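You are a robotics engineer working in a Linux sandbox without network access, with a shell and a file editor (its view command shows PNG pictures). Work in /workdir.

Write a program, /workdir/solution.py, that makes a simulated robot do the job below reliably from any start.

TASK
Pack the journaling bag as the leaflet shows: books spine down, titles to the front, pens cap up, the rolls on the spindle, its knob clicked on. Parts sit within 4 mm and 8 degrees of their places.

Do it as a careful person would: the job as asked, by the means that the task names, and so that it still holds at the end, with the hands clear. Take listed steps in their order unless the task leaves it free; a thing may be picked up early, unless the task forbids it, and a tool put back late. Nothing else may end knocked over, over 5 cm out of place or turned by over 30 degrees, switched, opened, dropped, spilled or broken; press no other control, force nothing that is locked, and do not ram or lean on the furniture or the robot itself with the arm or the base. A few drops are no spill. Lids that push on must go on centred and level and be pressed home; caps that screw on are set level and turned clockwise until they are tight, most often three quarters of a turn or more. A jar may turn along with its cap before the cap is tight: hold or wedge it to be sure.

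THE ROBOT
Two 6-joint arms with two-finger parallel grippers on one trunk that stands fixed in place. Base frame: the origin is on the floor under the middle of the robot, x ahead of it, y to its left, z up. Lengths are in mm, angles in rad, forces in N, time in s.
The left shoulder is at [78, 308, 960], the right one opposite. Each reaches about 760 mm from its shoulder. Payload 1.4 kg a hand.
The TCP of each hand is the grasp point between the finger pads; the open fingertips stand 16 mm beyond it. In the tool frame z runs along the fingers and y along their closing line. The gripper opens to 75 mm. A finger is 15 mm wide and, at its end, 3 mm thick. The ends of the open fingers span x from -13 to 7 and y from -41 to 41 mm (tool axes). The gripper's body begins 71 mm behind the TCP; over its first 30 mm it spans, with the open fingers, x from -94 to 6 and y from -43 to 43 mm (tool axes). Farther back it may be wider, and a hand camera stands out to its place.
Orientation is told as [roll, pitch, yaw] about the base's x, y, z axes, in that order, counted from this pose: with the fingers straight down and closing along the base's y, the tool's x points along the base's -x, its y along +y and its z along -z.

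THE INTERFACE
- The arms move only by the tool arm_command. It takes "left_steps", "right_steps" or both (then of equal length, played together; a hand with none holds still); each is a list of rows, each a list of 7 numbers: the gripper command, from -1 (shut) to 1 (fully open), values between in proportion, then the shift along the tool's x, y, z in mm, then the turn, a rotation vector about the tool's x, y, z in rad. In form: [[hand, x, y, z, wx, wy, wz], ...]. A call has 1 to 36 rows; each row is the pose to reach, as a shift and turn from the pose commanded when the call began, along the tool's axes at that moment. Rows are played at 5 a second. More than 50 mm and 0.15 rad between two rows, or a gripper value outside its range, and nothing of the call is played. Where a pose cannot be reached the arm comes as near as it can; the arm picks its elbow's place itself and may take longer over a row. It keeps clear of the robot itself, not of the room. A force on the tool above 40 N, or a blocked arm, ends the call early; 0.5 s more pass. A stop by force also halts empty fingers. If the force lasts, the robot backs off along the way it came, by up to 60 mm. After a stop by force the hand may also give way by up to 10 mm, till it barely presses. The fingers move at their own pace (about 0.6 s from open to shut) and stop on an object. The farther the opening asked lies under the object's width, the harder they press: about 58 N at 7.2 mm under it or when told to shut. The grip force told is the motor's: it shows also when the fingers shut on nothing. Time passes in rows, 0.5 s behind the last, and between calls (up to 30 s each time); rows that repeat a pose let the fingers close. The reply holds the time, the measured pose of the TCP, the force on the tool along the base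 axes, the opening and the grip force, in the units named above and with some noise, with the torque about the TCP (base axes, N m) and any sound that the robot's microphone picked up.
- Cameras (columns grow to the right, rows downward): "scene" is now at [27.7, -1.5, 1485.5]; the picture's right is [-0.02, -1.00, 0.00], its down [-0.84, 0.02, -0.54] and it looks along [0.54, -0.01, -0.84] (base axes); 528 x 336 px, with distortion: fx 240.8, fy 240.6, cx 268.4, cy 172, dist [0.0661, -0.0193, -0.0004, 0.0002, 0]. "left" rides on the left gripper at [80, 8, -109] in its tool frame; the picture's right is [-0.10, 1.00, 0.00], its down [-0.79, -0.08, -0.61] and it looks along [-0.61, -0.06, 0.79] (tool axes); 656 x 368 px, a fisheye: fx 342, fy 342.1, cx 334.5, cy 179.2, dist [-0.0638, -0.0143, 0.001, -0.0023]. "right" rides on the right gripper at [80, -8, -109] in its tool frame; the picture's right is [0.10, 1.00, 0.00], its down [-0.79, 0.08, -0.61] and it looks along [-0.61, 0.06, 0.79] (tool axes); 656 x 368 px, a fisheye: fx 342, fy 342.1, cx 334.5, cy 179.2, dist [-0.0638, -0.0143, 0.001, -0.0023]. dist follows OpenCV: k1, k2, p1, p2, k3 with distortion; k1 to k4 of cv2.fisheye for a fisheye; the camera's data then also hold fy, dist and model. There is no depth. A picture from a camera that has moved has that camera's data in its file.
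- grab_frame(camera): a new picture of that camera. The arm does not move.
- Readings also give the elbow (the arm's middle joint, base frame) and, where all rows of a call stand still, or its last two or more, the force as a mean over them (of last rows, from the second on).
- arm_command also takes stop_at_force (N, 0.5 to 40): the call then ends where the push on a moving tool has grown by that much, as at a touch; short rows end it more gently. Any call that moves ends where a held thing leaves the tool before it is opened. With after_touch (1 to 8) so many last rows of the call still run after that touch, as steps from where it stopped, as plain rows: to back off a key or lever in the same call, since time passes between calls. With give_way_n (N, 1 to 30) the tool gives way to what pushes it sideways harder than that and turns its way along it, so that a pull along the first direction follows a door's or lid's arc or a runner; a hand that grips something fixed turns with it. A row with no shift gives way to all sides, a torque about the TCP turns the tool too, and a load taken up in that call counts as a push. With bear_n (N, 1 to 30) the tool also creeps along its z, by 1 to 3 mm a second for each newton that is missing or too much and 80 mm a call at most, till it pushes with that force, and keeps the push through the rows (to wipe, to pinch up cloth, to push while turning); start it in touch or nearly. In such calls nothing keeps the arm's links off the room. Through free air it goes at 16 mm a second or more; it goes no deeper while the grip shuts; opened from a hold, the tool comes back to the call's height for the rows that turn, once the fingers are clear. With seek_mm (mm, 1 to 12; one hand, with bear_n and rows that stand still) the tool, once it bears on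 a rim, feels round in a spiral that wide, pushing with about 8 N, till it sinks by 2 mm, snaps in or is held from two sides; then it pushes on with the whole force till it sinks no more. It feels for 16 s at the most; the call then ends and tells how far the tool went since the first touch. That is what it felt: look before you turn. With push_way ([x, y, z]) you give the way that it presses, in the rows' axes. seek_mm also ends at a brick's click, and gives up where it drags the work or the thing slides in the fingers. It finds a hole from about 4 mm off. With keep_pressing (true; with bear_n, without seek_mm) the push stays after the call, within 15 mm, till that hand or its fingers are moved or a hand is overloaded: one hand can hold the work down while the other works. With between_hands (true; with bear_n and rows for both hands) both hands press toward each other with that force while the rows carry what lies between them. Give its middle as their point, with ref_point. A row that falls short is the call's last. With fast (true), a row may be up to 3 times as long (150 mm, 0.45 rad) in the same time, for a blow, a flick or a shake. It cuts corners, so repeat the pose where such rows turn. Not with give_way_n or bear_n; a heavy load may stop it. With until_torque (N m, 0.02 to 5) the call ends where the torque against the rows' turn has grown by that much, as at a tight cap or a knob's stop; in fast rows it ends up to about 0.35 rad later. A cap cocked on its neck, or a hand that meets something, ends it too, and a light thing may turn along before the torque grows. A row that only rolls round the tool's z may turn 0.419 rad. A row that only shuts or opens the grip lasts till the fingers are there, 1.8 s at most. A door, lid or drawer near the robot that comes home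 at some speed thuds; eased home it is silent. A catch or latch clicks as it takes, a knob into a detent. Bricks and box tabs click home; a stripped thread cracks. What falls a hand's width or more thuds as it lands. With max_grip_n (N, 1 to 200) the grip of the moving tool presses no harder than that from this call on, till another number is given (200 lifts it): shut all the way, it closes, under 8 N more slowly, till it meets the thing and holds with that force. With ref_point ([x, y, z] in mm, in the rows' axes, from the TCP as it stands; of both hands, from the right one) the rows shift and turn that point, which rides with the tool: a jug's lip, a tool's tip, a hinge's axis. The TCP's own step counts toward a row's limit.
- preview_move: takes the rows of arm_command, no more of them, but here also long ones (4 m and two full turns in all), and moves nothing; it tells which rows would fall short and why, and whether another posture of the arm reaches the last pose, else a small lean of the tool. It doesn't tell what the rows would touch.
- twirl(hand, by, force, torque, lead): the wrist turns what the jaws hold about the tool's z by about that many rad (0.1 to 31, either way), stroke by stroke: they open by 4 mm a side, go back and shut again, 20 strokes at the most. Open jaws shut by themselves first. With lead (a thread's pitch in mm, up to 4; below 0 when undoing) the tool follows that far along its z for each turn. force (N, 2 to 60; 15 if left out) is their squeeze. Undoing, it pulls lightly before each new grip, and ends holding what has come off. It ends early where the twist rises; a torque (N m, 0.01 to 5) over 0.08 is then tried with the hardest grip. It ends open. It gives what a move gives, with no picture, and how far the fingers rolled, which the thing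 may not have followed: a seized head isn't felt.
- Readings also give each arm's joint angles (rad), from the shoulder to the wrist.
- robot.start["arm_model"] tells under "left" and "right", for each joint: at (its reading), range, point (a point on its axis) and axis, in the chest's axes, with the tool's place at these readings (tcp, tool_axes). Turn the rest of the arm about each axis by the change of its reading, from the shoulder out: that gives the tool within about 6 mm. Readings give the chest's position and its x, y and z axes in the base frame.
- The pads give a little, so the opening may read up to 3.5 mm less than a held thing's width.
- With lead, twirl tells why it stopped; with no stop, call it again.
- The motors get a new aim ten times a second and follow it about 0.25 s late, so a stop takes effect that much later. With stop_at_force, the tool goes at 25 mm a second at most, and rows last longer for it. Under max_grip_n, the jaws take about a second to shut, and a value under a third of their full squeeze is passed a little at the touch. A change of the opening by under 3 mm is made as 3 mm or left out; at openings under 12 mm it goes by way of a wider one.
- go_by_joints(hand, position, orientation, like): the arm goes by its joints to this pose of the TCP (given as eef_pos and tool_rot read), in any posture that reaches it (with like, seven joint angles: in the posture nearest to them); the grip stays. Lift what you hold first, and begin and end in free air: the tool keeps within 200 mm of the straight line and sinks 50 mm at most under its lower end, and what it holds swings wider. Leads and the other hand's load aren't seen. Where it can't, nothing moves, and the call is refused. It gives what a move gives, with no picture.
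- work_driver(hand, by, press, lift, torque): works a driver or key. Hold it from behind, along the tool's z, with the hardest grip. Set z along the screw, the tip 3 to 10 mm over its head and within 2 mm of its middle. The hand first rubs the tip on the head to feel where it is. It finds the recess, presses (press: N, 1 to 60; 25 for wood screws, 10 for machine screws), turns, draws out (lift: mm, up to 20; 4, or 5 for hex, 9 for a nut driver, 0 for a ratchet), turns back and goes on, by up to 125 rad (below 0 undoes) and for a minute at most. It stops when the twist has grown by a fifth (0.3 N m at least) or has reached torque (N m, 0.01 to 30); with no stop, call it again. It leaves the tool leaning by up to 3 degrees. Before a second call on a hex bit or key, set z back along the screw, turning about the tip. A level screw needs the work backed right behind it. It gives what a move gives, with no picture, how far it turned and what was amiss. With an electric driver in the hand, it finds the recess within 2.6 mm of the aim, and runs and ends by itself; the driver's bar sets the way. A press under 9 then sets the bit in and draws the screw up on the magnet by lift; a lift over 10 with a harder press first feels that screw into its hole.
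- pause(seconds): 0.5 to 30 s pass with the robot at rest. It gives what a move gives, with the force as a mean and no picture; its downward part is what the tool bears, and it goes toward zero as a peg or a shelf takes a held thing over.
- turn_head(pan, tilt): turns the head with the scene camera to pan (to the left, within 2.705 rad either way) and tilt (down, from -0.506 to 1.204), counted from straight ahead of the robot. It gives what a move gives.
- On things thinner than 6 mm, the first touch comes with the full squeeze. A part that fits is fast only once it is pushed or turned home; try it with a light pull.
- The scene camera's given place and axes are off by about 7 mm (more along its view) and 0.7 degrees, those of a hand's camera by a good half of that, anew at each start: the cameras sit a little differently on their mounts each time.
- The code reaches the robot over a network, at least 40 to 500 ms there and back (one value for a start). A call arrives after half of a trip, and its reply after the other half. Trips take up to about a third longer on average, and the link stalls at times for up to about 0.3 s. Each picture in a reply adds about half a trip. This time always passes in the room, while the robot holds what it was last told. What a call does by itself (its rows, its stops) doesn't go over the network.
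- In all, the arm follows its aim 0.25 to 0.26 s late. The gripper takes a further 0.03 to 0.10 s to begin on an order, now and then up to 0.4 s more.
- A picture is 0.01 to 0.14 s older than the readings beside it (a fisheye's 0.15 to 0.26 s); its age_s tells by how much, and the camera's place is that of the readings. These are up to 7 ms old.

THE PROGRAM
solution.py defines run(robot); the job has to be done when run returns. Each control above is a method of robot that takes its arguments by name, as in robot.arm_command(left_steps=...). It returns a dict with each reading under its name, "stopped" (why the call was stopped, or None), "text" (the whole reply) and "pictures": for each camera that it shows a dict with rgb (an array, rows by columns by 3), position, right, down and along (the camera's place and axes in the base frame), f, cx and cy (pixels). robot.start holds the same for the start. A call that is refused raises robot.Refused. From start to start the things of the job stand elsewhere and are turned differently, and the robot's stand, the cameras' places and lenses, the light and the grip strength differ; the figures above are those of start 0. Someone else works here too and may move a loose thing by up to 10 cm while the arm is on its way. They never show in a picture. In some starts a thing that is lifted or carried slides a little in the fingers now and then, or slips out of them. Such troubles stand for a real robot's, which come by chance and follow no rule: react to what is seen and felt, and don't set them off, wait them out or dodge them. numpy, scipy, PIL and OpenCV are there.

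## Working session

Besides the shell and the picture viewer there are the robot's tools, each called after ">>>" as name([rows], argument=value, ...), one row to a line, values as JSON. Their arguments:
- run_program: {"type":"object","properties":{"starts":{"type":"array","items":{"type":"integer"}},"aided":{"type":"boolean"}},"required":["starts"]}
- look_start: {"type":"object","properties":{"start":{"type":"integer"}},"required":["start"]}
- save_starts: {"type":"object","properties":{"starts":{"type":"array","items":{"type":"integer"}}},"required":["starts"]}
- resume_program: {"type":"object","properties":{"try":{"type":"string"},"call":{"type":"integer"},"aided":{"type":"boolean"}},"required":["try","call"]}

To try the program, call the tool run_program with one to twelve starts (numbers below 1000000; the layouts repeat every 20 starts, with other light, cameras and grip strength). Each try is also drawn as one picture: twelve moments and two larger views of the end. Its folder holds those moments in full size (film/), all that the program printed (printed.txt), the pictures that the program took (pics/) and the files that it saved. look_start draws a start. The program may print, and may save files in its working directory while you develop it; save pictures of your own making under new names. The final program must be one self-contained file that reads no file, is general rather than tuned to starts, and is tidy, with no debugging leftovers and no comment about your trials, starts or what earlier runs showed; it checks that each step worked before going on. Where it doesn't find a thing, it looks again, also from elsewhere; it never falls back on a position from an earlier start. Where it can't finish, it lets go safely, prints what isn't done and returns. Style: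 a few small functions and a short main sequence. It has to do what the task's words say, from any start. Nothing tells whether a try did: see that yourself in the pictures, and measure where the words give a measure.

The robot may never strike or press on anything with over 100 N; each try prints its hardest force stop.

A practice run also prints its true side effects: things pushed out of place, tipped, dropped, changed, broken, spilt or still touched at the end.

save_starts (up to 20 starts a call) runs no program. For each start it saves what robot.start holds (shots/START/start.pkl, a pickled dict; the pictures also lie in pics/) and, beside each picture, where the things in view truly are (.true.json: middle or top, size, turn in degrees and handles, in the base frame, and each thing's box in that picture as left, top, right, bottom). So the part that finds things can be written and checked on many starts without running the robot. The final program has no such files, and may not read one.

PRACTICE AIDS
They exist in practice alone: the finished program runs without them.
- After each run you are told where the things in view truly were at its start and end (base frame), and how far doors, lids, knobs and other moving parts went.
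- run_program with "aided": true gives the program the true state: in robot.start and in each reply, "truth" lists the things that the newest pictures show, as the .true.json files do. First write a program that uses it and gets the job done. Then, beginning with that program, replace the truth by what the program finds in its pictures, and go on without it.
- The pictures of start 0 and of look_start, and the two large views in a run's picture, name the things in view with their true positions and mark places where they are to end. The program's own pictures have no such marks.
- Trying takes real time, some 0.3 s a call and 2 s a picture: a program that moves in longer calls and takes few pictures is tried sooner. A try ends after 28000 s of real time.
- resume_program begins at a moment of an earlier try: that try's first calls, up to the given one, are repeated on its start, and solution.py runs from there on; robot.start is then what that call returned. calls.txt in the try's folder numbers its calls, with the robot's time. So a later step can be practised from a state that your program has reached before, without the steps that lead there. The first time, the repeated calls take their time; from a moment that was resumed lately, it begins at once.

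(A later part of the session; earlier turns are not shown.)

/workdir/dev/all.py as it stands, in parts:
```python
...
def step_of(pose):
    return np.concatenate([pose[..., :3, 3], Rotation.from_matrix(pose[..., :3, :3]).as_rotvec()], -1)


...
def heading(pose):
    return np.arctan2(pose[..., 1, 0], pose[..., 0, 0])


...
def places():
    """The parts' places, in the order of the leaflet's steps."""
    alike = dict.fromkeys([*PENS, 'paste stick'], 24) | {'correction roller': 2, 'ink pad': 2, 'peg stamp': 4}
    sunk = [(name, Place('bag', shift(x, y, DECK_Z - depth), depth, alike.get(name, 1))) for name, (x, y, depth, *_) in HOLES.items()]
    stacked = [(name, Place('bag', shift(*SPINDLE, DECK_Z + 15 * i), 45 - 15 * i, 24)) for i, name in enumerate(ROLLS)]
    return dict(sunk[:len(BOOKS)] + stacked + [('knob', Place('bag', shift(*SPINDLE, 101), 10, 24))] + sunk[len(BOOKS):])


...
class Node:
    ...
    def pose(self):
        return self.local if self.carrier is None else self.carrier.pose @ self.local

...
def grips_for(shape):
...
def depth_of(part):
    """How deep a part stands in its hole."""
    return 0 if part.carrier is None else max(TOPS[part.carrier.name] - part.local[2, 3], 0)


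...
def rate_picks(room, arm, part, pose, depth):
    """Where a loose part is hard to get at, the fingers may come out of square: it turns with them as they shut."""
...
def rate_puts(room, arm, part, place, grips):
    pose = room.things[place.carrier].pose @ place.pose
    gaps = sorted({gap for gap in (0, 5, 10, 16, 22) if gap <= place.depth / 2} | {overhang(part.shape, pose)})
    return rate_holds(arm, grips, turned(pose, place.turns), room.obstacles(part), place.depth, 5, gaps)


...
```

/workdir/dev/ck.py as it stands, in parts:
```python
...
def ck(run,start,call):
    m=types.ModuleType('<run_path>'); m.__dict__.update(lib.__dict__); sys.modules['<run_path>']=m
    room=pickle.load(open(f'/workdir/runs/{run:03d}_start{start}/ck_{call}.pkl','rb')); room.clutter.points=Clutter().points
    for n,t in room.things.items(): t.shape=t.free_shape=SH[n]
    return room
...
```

```bash
cd /workdir; cat src/p3_things.py; cat src/p7_paths.py; cat dev/ck.py; ls runs/027_start100 | head -40
```

```text
# ---------------------------------------------------------------- what the things look like

TABLE_COLOUR = np.array([98.0, 78.0, 67.0])
WHITE, CREAM, WOOD, LEATHER = (238, 234, 230), (228, 218, 200), (160, 118, 76), (142, 118, 94)
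FELT, CANVAS, SHADE, STEEL = (98, 102, 96), (210, 202, 192), (42, 42, 40), (76, 78, 84)
DECK_Z, RIM_Z, RACK_Z, BLOCK_Z = 55.0, 83.3, 28.0, 36.0      # heights; the deck is the top of the bag's insert
TOPS = {'bag': DECK_Z, 'rack': RACK_Z, 'block': BLOCK_Z}
SPINDLE = (85.0, 32.0)
# Cuts through a finger: z, x of its far edge, y of its inner and outer face.
FINGER = [(16, -6, 0.3, 3.3), (-9, -25, 0.3, 7.4), (-50, -64, 3.6, 24), (-63, -64, 4.6, 24)]

# name: length, thickness, height, colour, y of its slot in the bag, y of its slot in the rack
BOOKS = {'ticket album': (125, 10, 80, (140, 105, 165), -0.8, -57), 'pocket diary': (140, 12, 92, (205, 115, 65), 16.7, -19),
         'sketchbook': (148, 14, 105, (45, 120, 120), 36.0, 19), 'travel journal': (160, 16, 120, (100, 75, 65), 57.3, 57)}
ROLLS = {'teal roll': (60, 125, 128), 'cream roll': (204, 196, 178), 'black roll': (62, 60, 61)}
STACK = [*ROLLS, 'knob']
# name: colour, place in the block; in the bag they stand in this order from the left
PENS = {'red pen': ((185, 62, 58), (0, 23)), 'orange pen': ((198, 112, 50), (-52, 69)), 'green pen': ((85, 145, 88), (52, -23)),
        'blue pen': ((58, 92, 168), (0, 69)), 'purple pen': ((118, 77, 155), (52, 23))}
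# The bag's holes. name: x, y, depth, and the diameter or the length and width
HOLES = {**{name: (-45, book[4], 40, book[0] + 3, book[1] + 2) for name, book in BOOKS.items()},
         'eraser': (-99.8, -53.8, 22, 24, 13.8), 'correction roller': (-40, -53.8, 22, 31.8, 17.8),
         'peg stamp': (22, -53.8, 22, 19.7, 19.7), 'ink pad': (85.8, -53.8, 18, 37.8, 18.7),
         'paste stick': (101.8, -20.9, 35, 21.3), 'ruler': (52, -27.9, 45, 27.5, 5.1),
         **{name: (-110 + 30 * i, -27.9, 45, 13.5) for i, name in enumerate(PENS)}}

# The leaflet's board and foot, from their left front corner: pose, size and colour
LEAFLET = [(shift(z=1) @ spin(0, -np.pi / 6), (424, 3, 305), (300, 300, 288)), (np.eye(4), (424, 195, 2), (175, 172, 161))]


def leaflet_shape():
    return Shape(*[Solid(apply(pose, box(x, y, 0, z, x / 2, y / 2)), colour) for pose, (x, y, z), colour in LEAFLET])


def bag_shape():
    holes = [Solid((drum if len(size) == 1 else box)(*size, DECK_Z - depth, DECK_Z + 0.01, x, y), SHADE)
             for x, y, depth, *size in HOLES.values()]
    rim = [apply(shift(x, y, RIM_Z) @ spin(axis, np.pi / 2), drum(5.2, -half, half))
           for x, y, axis, half in ((0, -72.5, 1, 132), (0, 72.5, 1, 132), (-132.5, 0, 0, 72), (132.5, 0, 0, 72))]
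    return Shape(Solid(box(266, 146.4, 0, RIM_Z), CANVAS, Solid(box(261.2, 141, 3, RIM_Z + 0.01), CANVAS)),
                 Solid(box(261.2, 141, 3, DECK_Z), FELT, *holes), *[Solid(rod, LEATHER) for rod in rim],
                 Solid(hull(drum(27.6, DECK_Z, 98.3, *SPINDLE), drum(22.5, 98.3, 101, *SPINDLE)), (210, 165, 118)),
                 Solid(hull(drum(7.8, 101, 109.5, *SPINDLE), drum(5.5, 109.5, 111, *SPINDLE)), (210, 165, 118)),
                 Solid(box(44, 0.6, 40, 66, 0, -73.5), (125, 62, 32)))


def rack_shape():
    slots = [Solid(box(length + 4, width + 3, 6, RACK_Z + 0.01, 0, y), (50, 38, 25)) for length, width, _, _, _, y in BOOKS.values()]
    return Shape(Solid(box(180, 150, 0, RACK_Z), WOOD, *slots))


def block_shape():
    pockets = [drum(14.7, 6, BLOCK_Z + 0.01, *at) for _, at in PENS.values()] + [drum(22.3, 18, BLOCK_Z + 0.01, 0, -23)]
    pockets += [box(length, width, 18, BLOCK_Z + 0.01, x, y) for length, width, x, y in (
        (28, 6, -52, 23), (24, 14, -52, -69), (32, 18, -52, -23), (20, 20, 0, -69), (38, 19, 52, -69))]
    return Shape(Solid(box(160, 175, 0, BLOCK_Z), WOOD, *[Solid(pocket, (70, 55, 40)) for pocket in pockets]))


def book_shape(length, width, height, colour):
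    covers = [Solid(box(length, 1, 0, height, 0, side * (width - 1.6) / 2), colour) for side in (-1, 1)]
    pages = [Solid(box(length - 4.5, width - 2.6, low, high), CREAM) for low, high in ((2, height - 3.3), (height - 3.3, height - 3))]
    return Shape(*covers, *pages, Solid(box(length, width - 2.6, 0, 2), colour),
                 Solid(box(length + 0.4, width, height - 16, height - 11), (55, 52, 50)),
                 Solid(box(22, 0.3, height * 0.2, height * 0.76, -length * 0.22, 0.3 - width / 2), CREAM))


def roll_shape(colour):
    core = colour if sum(colour) > 400 else (190, 182, 170)
    return Shape(Solid(drum(41.2, 0, 14.7), colour, Solid(drum(33, -0.01, 14.71), core)),
                 Solid(drum(33, 0, 14.7), core, Solid(drum(30, -0.01, 14.71), (170, 162, 156))))


def pen_shape(colour):
    return Shape(Solid(drum(12, 0, 88), WHITE), Solid(drum(12.2, 61, 67), colour),
                 Solid(hull(drum(12.7, 88, 133), drum(9.5, 133, 135)), colour))


@functools.cache
def lit_knob_shape():
    """The knob as it looks from afar, where no hand shades it."""
    return Shape(Solid(drum(37, 0, 3.4), (103, 83, 71)), Solid(drum(15.6, 3.4, 20.5), (115, 89, 72)),
                 Solid(hull(drum(15.6, 20.5, 20.6), drum(13.6, 21.9, 22)), (142, 113, 97)))


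@functools.lru_cache(maxsize=8)
def gripper_shape(side, opening):
    """The fingers and the palm in the tool's axes; side is 1 for the right hand."""
    solids = [Solid(box(100, 100, -101, -70, -44), STEEL), Solid(box(86, 59, -70, -63, -37, -side * (opening / 2 - 5.5)), STEEL)]
    for way in (-1, 1):
        cuts = [[(x, way * (y + opening / 2), z) for x in (6, far) for y in faces] for z, far, *faces in FINGER]
        solids += [Solid(hull(lower, upper), STEEL) for lower, upper in zip(cuts, cuts[1:])]
    return Shape(*solids)


def part_shapes():
    shapes = {name: book_shape(*book[:4]) for name, book in BOOKS.items()}
    shapes.update({name: roll_shape(colour) for name, colour in ROLLS.items()})
    shapes.update({name: pen_shape(colour) for name, (colour, _) in PENS.items()})
    return shapes | {
        'knob': Shape(Solid(drum(37.9, 0, 3.2), (100, 80, 68)), Solid(drum(37.9, 3.2, 3.5), (84, 70, 62)),
                      Solid(hull(drum(17.1, 3.5, 3.6), drum(17.6, 19.6, 19.7), drum(15.6, 20.9, 21)), (92, 74, 64))),
        'paste stick': Shape(Solid(drum(20, 0, 12.4), WHITE), Solid(drum(19.2, 12.4, 60.2), (88, 128, 66)),
                             Solid(hull(drum(19.7, 60.2, 84), drum(18, 84, 85)), WHITE)),
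        'eraser': Shape(Solid(box(21.6, 11.6, 0, 42), (58, 78, 130)), Solid(box(20.4, 10.8, 42, 60), WHITE)),
        'correction roller': Shape(Solid(box(29, 15, 0, 51), (185, 145, 40)),
                                   Solid(hull(box(25, 11.5, 51, 52), box(8, 11.5, 71, 72)), WHITE)),
        'peg stamp': Shape(Solid(box(18, 18, 0, 59.5), (175, 135, 95)), Solid(box(18, 18, 59.5, 60), (230, 195, 155)),
                           Solid(drum(12, 60, 60.6), (165, 85, 65))),
        'ink pad': Shape(Solid(box(35.4, 16.4, 0, 54), (180, 56, 50)), Solid(box(26, 16.8, 23, 46), WHITE)),
        'ruler': Shape(Solid(box(25.6, 3.6, 0, 150), (255, 245, 200)))}


@dataclass
class Place:
    """Where a part goes in a carrier, how deep it goes in there, and in how many turns it looks the same."""
    carrier: str
    pose: np.ndarray
    depth: float
    turns: int


@functools.cache
def places():
    """The parts' places, in the order of the leaflet's steps."""
    alike = dict.fromkeys([*PENS, 'paste stick'], 24) | {'correction roller': 2, 'ink pad': 2, 'peg stamp': 4}
    sunk = [(name, Place('bag', shift(x, y, DECK_Z - depth), depth, alike.get(name, 1))) for name, (x, y, depth, *_) in HOLES.items()]
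    stacked = [(name, Place('bag', shift(*SPINDLE, DECK_Z + 15 * i), 45 - 15 * i, 24)) for i, name in enumerate(ROLLS)]
    return dict(sunk[:len(BOOKS)] + stacked + [('knob', Place('bag', shift(*SPINDLE, 101), 10, 24))] + sunk[len(BOOKS):])


@functools.cache
def homes():
    """Where the parts that come in the rack or the block stand in it."""
    spots = {name: ('rack', 0, book[5], RACK_Z, 22) for name, book in BOOKS.items()}
    spots |= {name: ('block', *at, BLOCK_Z, 30) for name, (_, at) in PENS.items()}
    spots |= {'ruler': ('block', -52, 23, BLOCK_Z, 30), 'paste stick': ('block', 0, -23, BLOCK_Z, 18),
              'eraser': ('block', -52, -69, BLOCK_Z, 18)}
    return {name: Place(carrier, shift(x, y, top - depth), depth, places()[name].turns)
            for name, (carrier, x, y, top, depth) in spots.items()}


# ---------------------------------------------------------------- keeping clear of things

MARGIN = 22.0       # the room kept round the hand on its way
LEANS = np.linspace(0, 1, 30) ** 2


@dataclass
class Block:
    """A box to keep clear of: its frame, its low and high corner, and the radius of its upright edges."""
    pose: np.ndarray
    low: tuple
    high: tuple
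    rounding: float = 0.0

    def room(self, balls):
        middle, half = apply(self.pose, [np.add(self.low, self.high) / 2])[0], np.subtract(self.high, self.low) / 2
        extent = np.abs(self.pose[:3, :3]) @ half + 40
        near = np.flatnonzero(balls[:, 2] - balls[:, 3] < middle[2] + extent[2])
        for axis in (1, 0):
            near = near[np.abs(balls[near, axis] - middle[axis]) - balls[near, 3] < extent[axis]]
        x, y, z = (np.abs((balls[near, :3] - middle) @ self.pose[:3, :3]) - half + (self.rounding, self.rounding, 0)).T
        return near, beyond(beyond(x, y) - self.rounding, z) - balls[near, 3]


TABLE = Block(np.eye(4), (160, -2000, 0), (2000, 2000, TABLE_Z))
TRUNK = [Block(np.eye(4), (-200, -450, 0), (178, 450, 882)), Block(np.eye(4), (-70, -50, 0), (30, 50, 1600), 50),
         *[Block(shift(60, y), (-55, -55, 0), (55, 55, 1000), 55) for y in (-300, 300)]]


def blocks_of(thing):
    """Blocks that hold a thing; the bag's are its deck, walls and spindle."""
    if thing.name == 'leaflet':
        return [Block(thing.pose @ pose, (0, 0, 0), size) for pose, size, _ in LEAFLET]
    bodies = thing.shape.solids[1:-1] if thing.name == 'bag' else [thing.shape]
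    return [Block(thing.pose, body.low * (1, 1, 0), body.high, (body.high - body.low)[:2].min() / 2 * body.round) for body in bodies]


class Clutter:
    """Whatever else stands on the table: the space that no view has shown to be empty."""
    LOW, HIGH, CELL = np.array([240, -800, TABLE_Z + 10]), np.array([900, 800, TABLE_Z + 240]), 10
    TALLEST = 17        # in cells

    def __init__(self):
        self.points = np.stack(np.meshgrid(*map(np.arange, self.LOW, self.HIGH, [self.CELL] * 3), indexing='ij'), -1)
        self.seen, self.empty = np.zeros((2, *self.points.shape[:3]), np.int16)
        self.vacant = np.zeros(self.points.shape[:2], bool)
        self.update([])

    def carve(self, view):
        """Count as empty what lies before a known thing or the bare table; clutter is paler or less red than that."""
        points = apply(inverse(view.pose), self.points.reshape(len(self.points), -1, 3))
        pixels, tones = view.project(points), layers_of(view)[2]
        depth = view.depth_at(pixels)
        seen = (depth + 15 > np.linalg.norm(points, axis=-1)) & view.shows(pixels)
        table = lookup(tones, pixels)[:, ::self.seen.shape[2]][(seen & (depth == FAR))[:, ::self.seen.shape[2]]]
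        if len(table) < 300:
            return
        paler, redder, yellower = np.moveaxis(tones - np.median(table, 0), -1, 0)
        bare = cv2.erode(np.uint8((redder + yellower > -0.3 + 0.6 * np.maximum(paler - 0.3, 0)) & (redder < 0.7)), np.ones((5, 5)))
        self.seen += seen.reshape(self.seen.shape)
        self.empty += (seen & ((depth < FAR) | (lookup(bare, pixels) > 0))).reshape(self.seen.shape)

    def update(self, blocks):
        """Work out how far it is to the clutter from everywhere; the blocks of known things are no part of it."""
        ground = np.pad(self.points[:, :, :1], ((0, 0), (0, 0), (0, 0), (0, 1)))
        self.vacant |= clearance(ground, blocks) < 22
        solid = (self.empty < 2) & (3 * self.empty <= self.seen)
        heights = np.cumprod(ndimage.uniform_filter(solid.astype(np.float32), 3) > 0.4, -1).sum(-1) * ~self.vacant
        heights = ndimage.grey_opening(ndimage.grey_closing(np.minimum(heights, self.TALLEST), 3), 3)
        free = np.arange(solid.shape[2]) >= heights[..., None]
        self.distances = ndimage.distance_transform_edt(free) * self.CELL - self.CELL / 2 if not free.all() else FAR * free

    def room(self, balls):
        inside = np.clip(balls[:, :3], self.LOW, self.HIGH)
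        distance = ndimage.map_coordinates(self.distances, (inside - self.LOW).T / self.CELL, order=1, mode='nearest')
        return slice(None), distance + np.linalg.norm(balls[:, :3] - inside, axis=1) - balls[:, 3]


def clearance(balls, obstacles):
    """The least room between sets of balls (x, y, z, radius) and obstacles; more than 40 mm counts as 40."""
    flat = balls.reshape(-1, 4).astype(np.float32)
    room = np.full(len(flat), 40.0)
    for obstacle in obstacles:
        near, left = obstacle.room(flat)
        room[near] = np.minimum(room[near], left)
    return room.reshape(balls.shape[:-1]).min(-1, initial=40.0)


def beyond(a, b):
    """The distance from a corner, given those from its two faces."""
    return np.hypot(np.maximum(a, 0), np.maximum(b, 0)) + np.minimum(np.maximum(a, b), 0)


@functools.cache
def hand_balls(side, opening):
    """Balls that fill the fingers, the palm, the wrist and the camera, in the tool's axes."""
    balls = []
    for z in (14.5, 10, 4, -2, -9, -17, -26, -37, -50):
        far, inner, outer = [np.interp(-z, [-cut[0] for cut in FINGER], [cut[k] for cut in FINGER]) for k in (1, 2, 3)]
        radius = (outer - inner) / 2
        balls += [(x, way * (opening / 2 + inner + radius), z, radius) for way in (-1, 1)
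                  for x in np.linspace(far + radius, 6 - radius, int((6 - far) / (2 * radius + 3)) + 2)]
    balls += [(x, y, -83, 20) for x in (-76, -44, -12) for y in (-30, 0, 30)]
    balls += [(x, y, -75, 6) for x in (-90, -60, -28, 2) for y in (-39, -15, 15, 39) if abs(y) > 20 or abs(x + 44) > 20]
    balls += [(-44, 0, -125, 40), (-44, 0, -170, 45), (80, -8 * side, -115, 26), (40, 0, -130, 20)]
    return np.array(balls)


def carried(poses, balls):
    return np.concatenate([apply(poses, balls[:, :3]), np.broadcast_to(balls[:, 3:], poses.shape[:-2] + (len(balls), 1))], -1)


def arm_balls(arm, joints, opening, load=None):
    """Balls that fill the forearm, the hand and what it holds, for each set of joint angles."""
    _, elbow, wrist, _ = link_frames(arm.side, joints)
    hand = hand_balls(arm.side, round(opening))
    if load is not None:
        skin = load.shape.skin[::len(load.shape.skin) // 150 + 1]
        hand = np.vstack([hand, np.c_[apply(load.local, skin), np.zeros(len(skin))]])
    return np.concatenate([carried(arm.true_pose(joints), hand), carried(wrist, np.array([(0, 0, 0, 50), (0, 0, -50, 50)])),
                           carried(elbow, np.array([(x, 0, 60, 50) for x in (120, 180)]))], -2)


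def reach_for(arm, poses, pivot, leans):
    """Joint angles for tool poses, and how far each had to lean. Where the reach runs out, the tool
    leans outward about a pivot that rides with it, by the first of the leans that will do."""
    pivots = np.einsum('...ij,...j', poses[..., :3, :3], pivot) + poses[..., :3, 3]
    outward = shift(*pivots.T) @ spin(2, np.arctan2(*(pivots - arm_base(arm.side)[:3, 3]).T[1::-1]))
    joints, leant = np.full((len(poses), 6), 9.0), np.zeros(len(poses))
    for lean in leans:
        short = np.flatnonzero(arm.leeway(joints) < 0)
        if len(short):
            tried = arm.joints_for(outward[short] @ spin(1, -lean) @ inverse(outward[short]) @ poses[short])
            better = arm.leeway(tried) > arm.leeway(joints[short]) - 1e-9
            joints[short[better]], leant[short[better]] = tried[better], lean
    return joints, leant


def column(arm, pose, heights):
    """Joint angles for the tool at some heights above a pose; it leans about the foot of what it holds."""
    pivot = (0, 0, PAD) if arm.held is None else arm.held.local[:3, 3]
    joints, _ = reach_for(arm, shift(z=np.array(heights, float)) @ pose, pivot, LEANS)
    return np.clip(joints, *arm.range)


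def route(arm, goal, obstacles):
    """A path of joint angles up as far as needed, across, and down toward a tool pose for as long
    as there is room all round."""
    heights = np.arange(0, 300, 10.0)
    ends = [column(arm, pose, heights) for pose in (arm.true_pose(arm.meant), goal)]
    rooms = [clearance(arm_balls(arm, end, arm.asked, arm.held), obstacles) for end in ends]
    free = [np.flatnonzero(room >= min(MARGIN, room.max())) for room in rooms]
    best = -np.inf, None
    for up, down in sorted(itertools.product(*[np.r_[levels[::3], levels[-1]] for levels in free]), key=sum):
        across = np.linspace(ends[0][up], ends[1][down], int(np.abs(ends[0][up] - ends[1][down]).max() / 0.04) + 2)
        room = clearance(arm_balls(arm, across, arm.asked, arm.held), obstacles).min()
        if room > best[0]:
            best = room, np.vstack([ends[0][:up], across, ends[1][free[1][0]:down][::-1]])
        if room >= MARGIN:
            break
    return best[1]


def vantage(arm, target, close, obstacles, used=()):
    """A tool pose whose camera sees a target clear of the fingers, from above or, for a close
    look, at a slant; if possible from elsewhere than in the views used."""
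    distance, best_slant = (230, 0.5) if close else (320, 0.0)
    slant, way, roll, stretch = grid(np.radians([0, 12, 24, 36, 48, 60]), np.radians(np.arange(0, 360, 30)),
                                     np.radians(np.arange(0, 360, 24)), [1, 1.2, 1.45]).T
    sights = shift(*target) @ spin(2, way) @ spin(1, slant) @ spin(2, roll) @ DOWN @ shift(z=-distance * stretch)
    poses = sights @ spin(1, 0.3) @ shift(*-arm.mount[:3, 3])
    joints = arm.joints_for(poses)
    able = np.flatnonzero(arm.leeway(joints) > 0.03)
    if not len(able):
        return None
    eyes, joints = sights[able, :3, 3], joints[able]
    lines = np.pad(np.linspace(target, eyes, 30, axis=1)[:, 3:], ((0, 0), (0, 0), (0, 1)))
    costs = 4 * (1 - np.cos(slant[able] - best_slant)) + 0.1 * joints[:, 5] ** 2 + 3 * (stretch[able] - 1)
    costs += np.maximum(MARGIN + 5 - clearance(arm_balls(arm, joints, WIDE_OPEN), obstacles), 0)
    costs += 2.5 * (clearance(lines, obstacles[2:]) < 3) + RANDOM.uniform(0, 0.3, len(costs))
    for view in used:
        costs += 2 * np.exp(-np.square(eyes - view.pose[:3, 3]).sum(1) / 110 ** 2)
    return poses[able[costs.argmin()]] if costs.min() < 12 else None


# ---------------------------------------------------------------- choosing how to hold a part

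@dataclass
class Grips:
    """Ways to hold a part: the tool's poses in the part's axes, the widths gripped, and how awkward each is."""
    poses: np.ndarray
    widths: np.ndarray
    costs: np.ndarray


@functools.cache
def grips_for(shape):
    poses, widths, costs = [], [], []
    height, skin = shape.high[2], shape.skin[::len(shape.skin) // 600 + 1]
    depths = [depth for depth in (9, 14, 22, 35, 50) if depth < height - 25] or [4]
    for turn, depth in itertools.product(spin(2, np.arange(1 if shape.round else 4) * np.pi / 2), depths):
        (length, width, _), (_, upper, _) = [np.ptp(apply(inverse(turn), shape.edges[shape.edges[:, 0, 2] > height - depth - below, 0]), axis=0)
                                             for below in (9, 0)]
        for aside, tilt in itertools.product(np.unique(np.linspace(-1, 1, 5) * (length > 60) * (length / 2 - 14)),
                                             np.radians(np.arange(-90, 91, 7.5)) if width < min(45, upper + 2) else ()):
            pose = turn @ shift(aside, 0, height - depth) @ spin(1, tilt) @ DOWN @ shift(z=-PAD)
            x, _, z = apply(inverse(pose), skin).T
            if ((z < -55) & (x > -102) & (x < 14)).any() or (np.hypot(x - 80, z + 115) < 34).any():
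                continue
            foot = apply(inverse(pose), [(0, 0, 0)])[0]
            unseen = length < 60 and (80 - foot[0]) / (109 + foot[2]) < 0.17
            poses.append(pose), widths.append(width)
            costs.append(1.5 * tilt ** 2 + (aside / 55) ** 2 + 0.4 * (depth < 14) + (height - depth) / 100 + 1.5 * unseen + 0.5 * (width > 1.2 * length))
    return Grips(np.array(poses), np.array(widths), np.array(costs))


def rate_holds(arm, grips, poses, obstacles, depth, slack, gaps=None):
    """For each grip: what it costs to hold a part at the best of some poses, `depth` down in a hole,
    with the fingers `slack` wider; that pose; and the gap by which the hand has to stay above it.
    With gaps the part is set down, without it is picked up."""
    table, clutter, *others = obstacles
    tools = (poses[None] @ grips.poses[:, None]).reshape(-1, 4, 4)
    feet, widths = np.repeat(inverse(grips.poses)[:, :3, 3], len(poses), 0), np.repeat(grips.widths.round(), len(poses))
    leans = np.array([0, 0.025, 0.05, 0.075]) * (3 if gaps is None and depth == 0 else 1)
    pivots, gaps = (np.array([0, 0, PAD]), [0]) if gaps is None else (feet, gaps)
    above, _ = reach_for(arm, shift(z=depth + 10.0) @ tools, feet, [0, leans[-1] + 0.04])
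    costs = np.full((len(tools), len(gaps)), np.inf)
    for k, gap in enumerate(gaps):
        joints, lean = reach_for(arm, shift(z=gap) @ tools, pivots, leans)
        for width in np.unique(widths):
            able = (arm.leeway(joints) >= 0) & (arm.leeway(above) >= 0) & (widths == width)
            if able.any():
                balls = arm_balls(arm, joints[able], width + slack)
                over = clearance(balls, [table])
                room = np.minimum(clearance(balls, others), np.where(over > 0, 40, over))
                costs[able, k] = (np.exp((4 - room) / 3) + 30 * (room < 0) + gap / 12 + 2.5 * lean[able] / leans[-1]
                                  + np.exp(-arm.leeway(joints[able]) / 0.08)
                                  + np.minimum(np.exp((12 - clearance(balls, [clutter])) / 6), 15))
    costs = costs.reshape(len(grips.poses), -1)
    return costs.min(1), poses[costs.argmin(1) // len(gaps)], np.array(gaps)[costs.argmin(1) % len(gaps)]
from show import *
import types, lib
def ck(run,start,call):
    m=types.ModuleType('<run_path>'); m.__dict__.update(lib.__dict__); sys.modules['<run_path>']=m
    room=pickle.load(open(f'/workdir/runs/{run:03d}_start{start}/ck_{call}.pkl','rb')); room.clutter.points=Clutter().points
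    for n,t in room.things.items(): t.shape=t.free_shape=SH[n]
    return room
def heightmap(room,s=5):
    c=room.clutter; h=(c.distances<0).sum(-1)
    im=cv2.applyColorMap(np.uint8(h*9),cv2.COLORMAP_JET); im[h==0]=0
    return np.ascontiguousarray(cv2.resize(im,None,fx=s,fy=s,interpolation=cv2.INTER_NEAREST)[::-1,::-1])
def at(p,s=5): return int((800-p[1])/10*s-s/2),int((900-p[0])/10*s-s/2)
calls.txt
ck_114.pkl
ck_153.pkl
ck_187.pkl
ck_208.pkl
ck_242.pkl
ck_280.pkl
ck_298.pkl
ck_316.pkl
ck_335.pkl
ck_487.pkl
ck_505.pkl
ck_51.pkl
ck_523.pkl
ck_541.pkl
ck_560.pkl
ck_578.pkl
ck_596.pkl
ck_614.pkl
ck_72.pkl
ck_91.pkl
film
film.png
log.pkl
notes.txt
pics
printed.txt
solution.py
```

```bash
cd /workdir/dev; export OMP_NUM_THREADS=1 OPENBLAS_NUM_THREADS=1; cat > s91.py <<'E'
from ck import *
import lib
np.set_printoptions(suppress=True,precision=1,linewidth=170)
for call in (114,153,614):
    room=ck(27,100,call); part=room.things['travel journal']; place=places()[part.name]
    print(call,'bag',room.things['bag'].pose[:2,3],np.degrees(heading(room.things['bag'].pose)),'rack',room.things['rack'].pose[:2,3],np.degrees(heading(room.things['rack'].pose)))
    print(' part',part.carrier.name,part.local[:3,3],np.degrees(step_of(part.local)[3:]),depth_of(part))
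    grips=grips_for(part.shape)
    for arm in room.arms:
        puts=rate_puts(room,arm,part,place,grips); picks=rate_picks(room,arm,part,part.pose,depth_of(part))
        tot=puts[0]+picks[0]+grips.costs
        print(arm.name,'put min',puts[0].min(),'pick min',picks[0].min())
        for k in np.argsort(tot)[:8]: print('   ',grips.poses[k][:3,3],grips.poses[k][:3,2].round(2)*100,f'put {puts[0][k]:.1f} gap {puts[2][k]} pick {picks[0][k]:.1f} grip {grips.costs[k]:.1f}')
E
PYTHONPATH=. python s91.py; cat show.py | head -60; cat ../src/p6_arms.py
```

```text
# show.py run start cols scale call.. [-n] [-c name width]: pictures of a logged run with the fitted outlines
from lib import *
SH={'leaflet':leaflet_shape(),'bag':bag_shape(),'rack':rack_shape(),'block':block_shape()}|part_shapes()
def load(run,start):
    d=f'/workdir/runs/{int(run):03d}_start{start}'; D=pickle.load(open(d+'/log.pkl','rb')); D['dir']=d; return D
def picture(D,call):
    (cam,p),=D['log'][call-1][2]['pictures'].items(); p=dict(p)
    files=sorted([f for f in glob.glob(D['dir']+'/pics/*.png') if '/000_' not in f],key=lambda f:int(f.split('/')[-1].split('_')[0]))
    f=files[sum(e is not None and e[0]=='grab_frame' for e in D['log'][:call])-1+(D['log'][0] is None)]; assert cam in f.split('/')[-1]
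    p['rgb']=cv2.imread(f)[...,::-1].copy(); return p
def shot(D,call): return [s for s in D['shots'] if s['call']==call][-1]
def view_of(D,call):
    s=shot(D,call); return View(picture(D,call),s['camera'],[(gripper_shape(a,round(w,1)),p) for a,w,p in s['arms']]),{n:(SH[n],p) for n,p in s['poses'].items()}
def outlines(D,call,names=None):
    v,sc=view_of(D,call)
    return v,[Outline(v,*sc[n],[x for k,x in sc.items() if k!=n],2000) for n in names or shot(D,call)['fits'] if n in sc]
def draw(D,c,scale,bare=False,crop=None,gain=1.3):
    try: v,o=outlines(D,c)
    except IndexError: p=picture(D,c); v,o=View(p,given_pose(p),[]),[]
    if crop:
        n=[k for k in SH if k.startswith(crop[0])][0]; at=v.project(apply(inverse(v.pose)@shot(D,c)['poses'][n],[SH[n].centre]))[0]
        im=np.ascontiguousarray(overlay(v,[] if bare else o,scale,(at,crop[1]),gain))
    else:
        im=overlay(v,[] if bare else o,max(scale,1),gain=gain); im=cv2.resize(np.ascontiguousarray(im),(int(656*scale),int(368*scale)),interpolation=cv2.INTER_AREA)
    cv2.putText(im,str(c),(4,16),0,.55,(0,255,255),1); return im
if __name__=='__main__':
    a=sys.argv[1:]; crop=None
    if '-c' in a: i=a.index('-c'); crop=(a[i+1],int(a[i+2])); a=a[:i]+a[i+3:]
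    bare='-n' in a; a=[x for x in a if x!='-n']; D=load(a[0],a[1])
    tile([draw(D,c,float(a[3]),bare,crop) for c in list(map(int,a[4:])) or [s['call'] for s in D['shots']]],int(a[2]))


# ---------------------------------------------------------------- driving an arm

JOINT_RANGE = np.array([[-2.5, -1.45, 0.45, -1.41, 0.1, -1.98], [2.9, 2.0, 2.9, 1.41, 3.04, 1.98]])
FRICTION = np.array([4, 15, 9, 7, 6, 6]) / 1000     # how far each joint trails its command
SAG = np.array([10, 20, 15, 30, 30, 15]) / 1000      # the most that it hangs back beyond that
STIFFNESS = np.array([80, 80, 80, 10, 10, 10])       # N m per rad
STRETCH = np.array([0, -0.5, 1, -0.5, 0, 0])         # with a straight elbow, the joints move the tool least this way
CAMERA_SPREAD = np.array([2, 2, 4, 0.005, 0.005, 0.005])
WIDE_OPEN = 75.0
PAD = 8.0           # the middle of the finger pads lies this far beyond the TCP


class Mishap(Exception):
    """A step did not go as it should; `thing` is the one whose place is in doubt since."""

    def __init__(self, message, thing=None):
        super().__init__(message)
        self.thing = thing


class Missed(Mishap):
    """A thing is not where it was thought to be."""

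    def __init__(self, thing):
        super().__init__(f'the {thing.name} is not where it was', thing)


def way_along(poses):
    """The way gone along a row of poses; a turn counts as at the end of a long lever."""
    steps = step_of(inverse(poses[:-1]) @ poses[1:])
    return np.r_[0, np.cumsum(np.maximum(np.linalg.norm(steps[:, :3], axis=1), 330 * np.linalg.norm(steps[:, 3:], axis=1)))]


class Arm(ArmModel):
    """An arm with its gripper and camera. The joint angles last commanded, `aim`, lead those
    that are meant by the `trail` of friction and by the `sag` that is left."""

    def __init__(self, robot, belief, name):
        super().__init__(belief, 1 if name == 'right' else -1)
        self.robot, self.name, self.parked, self.mate = robot, name, False, None
        self.held, self.gripped, self.slipped = None, 0.0, False
        self.note(robot.start)
        self.mount = inverse(forward(self.side, self.joints)) @ given_pose(robot.start['pictures'][name])
        self.camera = Node(belief, self.mount, CAMERA_SPREAD, self)
        self.asked = WIDE_OPEN
        self.sync()

    @property
    def shape(self):
        return gripper_shape(self.side, round(self.opening, 1))

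    @property
    def meant(self):
        return self.aim - self.trail - self.sag

    @property
    def range(self):
        """The joints' range as they read it; the wrist's stop lies where it truly is."""
        return JOINT_RANGE - np.eye(6)[3] * max(self.errors[3], -0.04)

    @property
    def has_dropped(self):
        return self.slipped and not self.held.snapped

    def leeway(self, joints):
        return np.minimum(joints - self.range[0], self.range[1] - joints).min(-1)

    def sync(self):
        """Set the robot's command, which rows count from, to where the arm is."""
        self.aim, self.trail, self.sag, self.astray = self.joints, np.zeros(6), np.zeros(6), True
        position, orientation, like = [self.reply[f'{self.name}_{key}'] for key in ('eef_pos', 'tool_rot', 'joint angles')]
        with contextlib.suppress(self.robot.Refused):
            self.note(self.robot.go_by_joints(hand=self.name, position=position, orientation=orientation, like=like))
            self.astray, self.trail = False, self.aim - self.joints

    def forget(self):
        self.absorb(self.USUAL - self.errors)
        self.belief.fade(self.slots, self.SPREAD)
        self.camera.put(self.mount, CAMERA_SPREAD, self)

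    def unload(self):
        self.held.shape = self.held.free_shape
        self.held, self.slipped = None, False
        self.trail, self.sag = self.aim - self.joints, np.zeros(6)

    def note(self, reply):
        reading = shift(*reply[self.name + '_eef_pos'])
        reading[:3, :3] = Rotation.from_euler('xyz', reply[self.name + '_tool_rot']).as_matrix()
        self.read(reading @ DOWN)
        self.reply, self.opening = reply, reply[self.name + '_gripper_width']
        self.force = np.array(reply[self.name + '_force'])
        if self.held:
            self.slipped |= self.opening < 0.6 * self.gripped or 'left the tool' in (reply['stopped'] or '')
            self.held.snapped |= self.held.name == 'knob' and any(sound in str(reply.get('heard')) for sound in ('snap', 'click'))

    def play(self, path, **options):
        """Command joint angles row by row, with more rows where a step is too long. Tells whether all were played."""
        path = np.vstack([self.aim, path])
        while len(long := np.flatnonzero(np.diff(way_along(forward(self.side, path))) > 48)):
            path = np.insert(path, long + 1, (path[long] + path[long + 1]) / 2, axis=0)
        for rows in np.array_split(path[1:], (len(path) + 34) // 36):
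            steps = step_of(inverse(forward(self.side, self.aim)) @ forward(self.side, rows))
            steps = np.c_[np.full(len(rows), self.asked / WIDE_OPEN * 2 - 1), steps]
            try:
                self.note(self.robot.arm_command(**{self.name + '_steps': steps.tolist()}, **options))
            except self.robot.Refused as refusal:
                raise Mishap(f'a move was refused ({refusal})') from refusal
            self.aim, stopped, fell_short = rows[-1], self.reply['stopped'], 'out of reach' in self.reply['text']
            if stopped or fell_short or self.astray:
                self.sync()
            if stopped:         # this resets the other arm's command, too
                self.mate.note(self.reply)
                self.mate.sync()
            if stopped or fell_short:
                return False
        return True

    def paced(self, path, pace):
        """Rows along a path of joint angles, `pace` apart, that start and end gently."""
        path = np.vstack([self.meant, path])
        way = way_along(forward(self.side, path)) + 1e-6 * np.arange(len(path))
        count = int(way[-1] / pace) + 3
        speed = np.minimum(np.minimum(np.arange(count), np.arange(count)[::-1]) + 1, 3)
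        return np.stack([np.interp(np.cumsum(speed) / speed.sum() * way[-1], way, joint) for joint in path.T], 1)

    def follow(self, path, pace=32.0, touching=False, drive=0.0):
        """Go along a path of joint angles, with each joint led by as much as it trails, the way it moves or
        is driven. Unless the tool is to touch something, it has to get there, and what it falls short by is learnt."""
        rows, leads = self.paced(np.clip(path, *self.range), pace), []
        for move in np.diff(np.vstack([self.meant, rows]), axis=0):
            self.trail = np.clip(self.trail + 3 * move + drive, -FRICTION, FRICTION)
            leads.append(self.trail + self.sag)
        rows = rows + leads
        played = self.play(np.vstack([rows, rows[-1]]))
        if self.has_dropped:
            raise Mishap(f'the {self.held.name} has slipped out')
        if not played and not (self.held and self.held.snapped):
            raise Mishap(f'the {self.name} arm was stopped')
        if not touching:
            if np.linalg.norm((forward(self.side, self.meant) - forward(self.side, self.joints))[:3, 3]) > (32 if self.held else 22):
                raise Mishap(f'the {self.name} arm is held up')
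            idle = STRETCH * np.exp(-(2 * self.joints[2] - 0.5) ** 2) / (STRETCH @ STRETCH)
            lag = self.aim - self.joints - idle * ((self.meant - self.joints) @ STRETCH)
            self.trail = np.where(np.abs(self.trail) < FRICTION, np.clip(lag - self.sag, -FRICTION, FRICTION), self.trail)
            self.sag = np.clip(self.sag + 0.75 * (lag - self.trail - self.sag), -SAG, SAG)
            self.trail = lag - self.sag

    def give(self, joints, point, forces):
        """How far the command has to lead the joints for a point of the tool to push with some forces."""
        spots = apply(forward(self.side, joints[:, None] + 1e-3 * np.eye(7, 6, -1)), [point])[..., 0, :]
        return dot(spots[:, 1:] - spots[:, :1], np.asarray(forces)[:, None]) / STIFFNESS

    def set_grip(self, opening, **options):
        self.asked = float(np.clip(opening, 0, WIDE_OPEN))
        self.play(np.tile(self.aim, (3, 1)), **options)

    def photo(self):
        """A picture is older than its readings, so it has to be taken at rest."""
        for _ in range(5):
            before, picture = self.joints, self.robot.grab_frame(camera=self.name)['pictures'][self.name]
            self.read(given_pose(picture) @ inverse(self.mount))
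            if way_along(forward(self.side, [before, self.joints]))[-1] < 2:
                break
        return pictureTraceback (most recent call last):
  File "/workdir/dev/s91.py", line 1, in <module>
    from ck import *
  File "/workdir/dev/ck.py", line 1, in <module>
    from show import *
  File "/workdir/dev/show.py", line 2, in <module>
    from lib import *
  File "/workdir/dev/lib.py", line 2, in <module>
    exec(compile(''.join(open(f).read() for f in sorted(glob.glob('/workdir/src/p[0-9]*.py'))),'/workdir/dev/all.py','exec'))
    ~~~~^^^^^^^^^^^^^^^^^^^^^^^^^^^^^^^^^^^^^^^^^^^^^^^^^^^^^^^^^^^^^^^^^^^^^^^^^^^^^^^^^^^^^^^^^^^^^^^^^^^^^^^^^^^^^^^^^^^^^
  File "/workdir/dev/all.py", line 13, in <module>
    import cv2
ModuleNotFoundError: No module named 'cv2'
```

```bash
cd /workdir/dev; export OMP_NUM_THREADS=1 OPENBLAS_NUM_THREADS=1; echo $PYTHONPATH; python s91.py
```

```text
114 bag [ 527.3 -141.2] -89.8996681911846 rack [515.6 109.3] -94.90648308840116
 part rack [ 0. 57.  6.] [0. 0. 0.] 22.0
left put min 1.0525722486635893 pick min 0.2772728497227286
    [ -7.4   0.  109.1] [ 92.   0. -38.] put 3.4 gap 16 pick 1.2 grip 3.1
    [ -7.4   0.  114.1] [ 92.   0. -38.] put 3.0 gap 10 pick 1.3 grip 3.6
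    [-40.   0. 115.] [ 87.   0. -50.] put 4.0 gap 10 pick 2.8 grip 3.5
    [-40.   0. 110.] [ 87.   0. -50.] put 4.5 gap 16 pick 2.7 grip 3.1
    [-40.5   0.  101.1] [ 92.   0. -38.] put 4.1 gap 16 pick 3.1 grip 3.4
    [-40.   0. 102.] [ 87.   0. -50.] put 40.2 gap 16 pick 2.3 grip 3.0
    [-73.1   0.   74. ] [ 87.   0. -50.] put 41.8 gap 5 pick 3.3 grip 3.8
    [-40.5   0.   88.1] [ 92.   0. -38.] put 42.7 gap 16 pick 2.9 grip 3.3
right put min 1.2362823615071585 pick min 3.154155630217424
    [ 71.1  -0.  112.3] [-61.   0. -79.] put 3.9 gap 16 pick 3.2 grip 3.2
    [ 71.1  -0.  117.3] [-61.   0. -79.] put 3.6 gap 16 pick 3.2 grip 3.6
    [ 71.9  -0.  116.7] [-71.   0. -71.] put 3.0 gap 10 pick 34.6 grip 3.9
    [ 71.9  -0.  111.7] [-71.   0. -71.] put 3.4 gap 16 pick 52.5 grip 3.4
    [ 38.8  -0.  116.7] [-71.   0. -71.] put 2.5 gap 10 pick 72.7 grip 2.8
    [ 71.1  -0.  104.3] [-61.   0. -79.] put 41.4 gap 16 pick 37.9 grip 3.1
    [ 38.8  -0.  111.7] [-71.   0. -71.] put 2.9 gap 16 pick 132.8 grip 2.3
    [71.1 -0.  91.3] [-61.   0. -79.] put 46.0 gap 0 pick 232.4 grip 2.9
153 bag [ 527.3 -140.3] -89.86594248324027 rack [515.4 109.4] -94.90136371424369
 part rack [ 0.1 56.9  6.1] [-7.9  0.2  0.8] 21.881964409392793
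left put min 1.0518219796607216 pick min inf
    [-74.2   0.  111. ] [100.   0.  -0.] put 1.6 gap 16 pick inf grip 6.7
    [-74.1   0.  112. ] [ 99.   0. -13.] put 1.1 gap 10 pick inf grip 6.1
    [-73.9   0.  113.1] [ 97.   0. -26.] put 1.1 gap 10 pick inf grip 5.5
    [-73.6   0.  114.1] [ 92.   0. -38.] put 1.2 gap 10 pick inf grip 5.0
    [-73.1   0.  115. ] [ 87.   0. -50.] put 2.9 gap 10 pick inf grip 4.6
    [-72.5   0.  115.9] [ 79.   0. -61.] put 5.6 gap 10 pick inf grip 4.2
    [-71.9   0.  116.7] [ 71.   0. -71.] put inf gap 0 pick inf grip 3.9
    [-71.1   0.  117.3] [ 61.   0. -79.] put inf gap 0 pick inf grip 3.6
right put min 1.2286074704595928 pick min 465.86698600957965
    [ 40.  -0. 115.] [-87.   0. -50.] put 1.3 gap 10 pick 465.9 grip 3.5
    [  7.4  -0.  114.1] [-92.   0. -38.] put 4.6 gap 16 pick 495.9 grip 3.6
    [ 40.  -0. 110.] [-87.   0. -50.] put 1.8 gap 16 pick 577.8 grip 3.1
    [ 40.  -0. 102.] [-87.   0. -50.] put 4.4 gap 16 pick 891.6 grip 3.0
    [ 72.5  -0.  102.9] [-79.   0. -61.] put 37.0 gap 10 pick 1109.7 grip 3.7
    [ 40.5  -0.  114.1] [-92.   0. -38.] put 2.8 gap 16 pick 1177.8 grip 4.0
    [ 73.1  -0.  115. ] [-87.   0. -50.] put 2.6 gap 10 pick 1284.6 grip 4.6
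    [ 40.5  -0.  109.1] [-92.   0. -38.] put 38.3 gap 16 pick 1474.3 grip 3.5
614 bag [ 525.5 -142.8] -89.83442423677273 rack [518.4 112.5] -96.18153070227598
 part rack [-0.9 56.8  6.2] [-7.8  0.1  1. ] 21.752316291283602
left put min 1.0512951960945114 pick min inf
    [-74.2   0.  111. ] [100.   0.  -0.] put 1.6 gap 16 pick inf grip 6.7
    [-74.1   0.  112. ] [ 99.   0. -13.] put 1.1 gap 10 pick inf grip 6.1
    [-73.9   0.  113.1] [ 97.   0. -26.] put 1.1 gap 10 pick inf grip 5.5
    [-73.6   0.  114.1] [ 92.   0. -38.] put 1.2 gap 10 pick inf grip 5.0
    [-73.1   0.  115. ] [ 87.   0. -50.] put 2.6 gap 10 pick inf grip 4.6
    [-72.5   0.  115.9] [ 79.   0. -61.] put 4.6 gap 16 pick inf grip 4.2
    [-71.9   0.  116.7] [ 71.   0. -71.] put inf gap 0 pick inf grip 3.9
    [-71.1   0.  117.3] [ 61.   0. -79.] put inf gap 0 pick inf grip 3.6
right put min 1.3432619707582445 pick min 268.6511244655987
    [ 40.  -0. 115.] [-87.   0. -50.] put 1.3 gap 10 pick 293.5 grip 3.5
    [ 40.  -0. 110.] [-87.   0. -50.] put 1.8 gap 16 pick 361.7 grip 3.1
    [  7.4  -0.  114.1] [-92.   0. -38.] put 102.8 gap 10 pick 268.7 grip 3.6
    [ 40.  -0. 102.] [-87.   0. -50.] put 4.4 gap 16 pick 552.9 grip 3.0
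    [ 72.5  -0.  110.9] [-79.   0. -61.] put 3.0 gap 16 pick 580.1 grip 3.8
    [ 40.5  -0.  114.1] [-92.   0. -38.] put 2.8 gap 16 pick 717.9 grip 4.0
    [ 72.5  -0.  102.9] [-79.   0. -61.] put 36.9 gap 10 pick 825.4 grip 3.7
    [ 40.5  -0.  109.1] [-92.   0. -38.] put 38.3 gap 16 pick 897.5 grip 3.5
```

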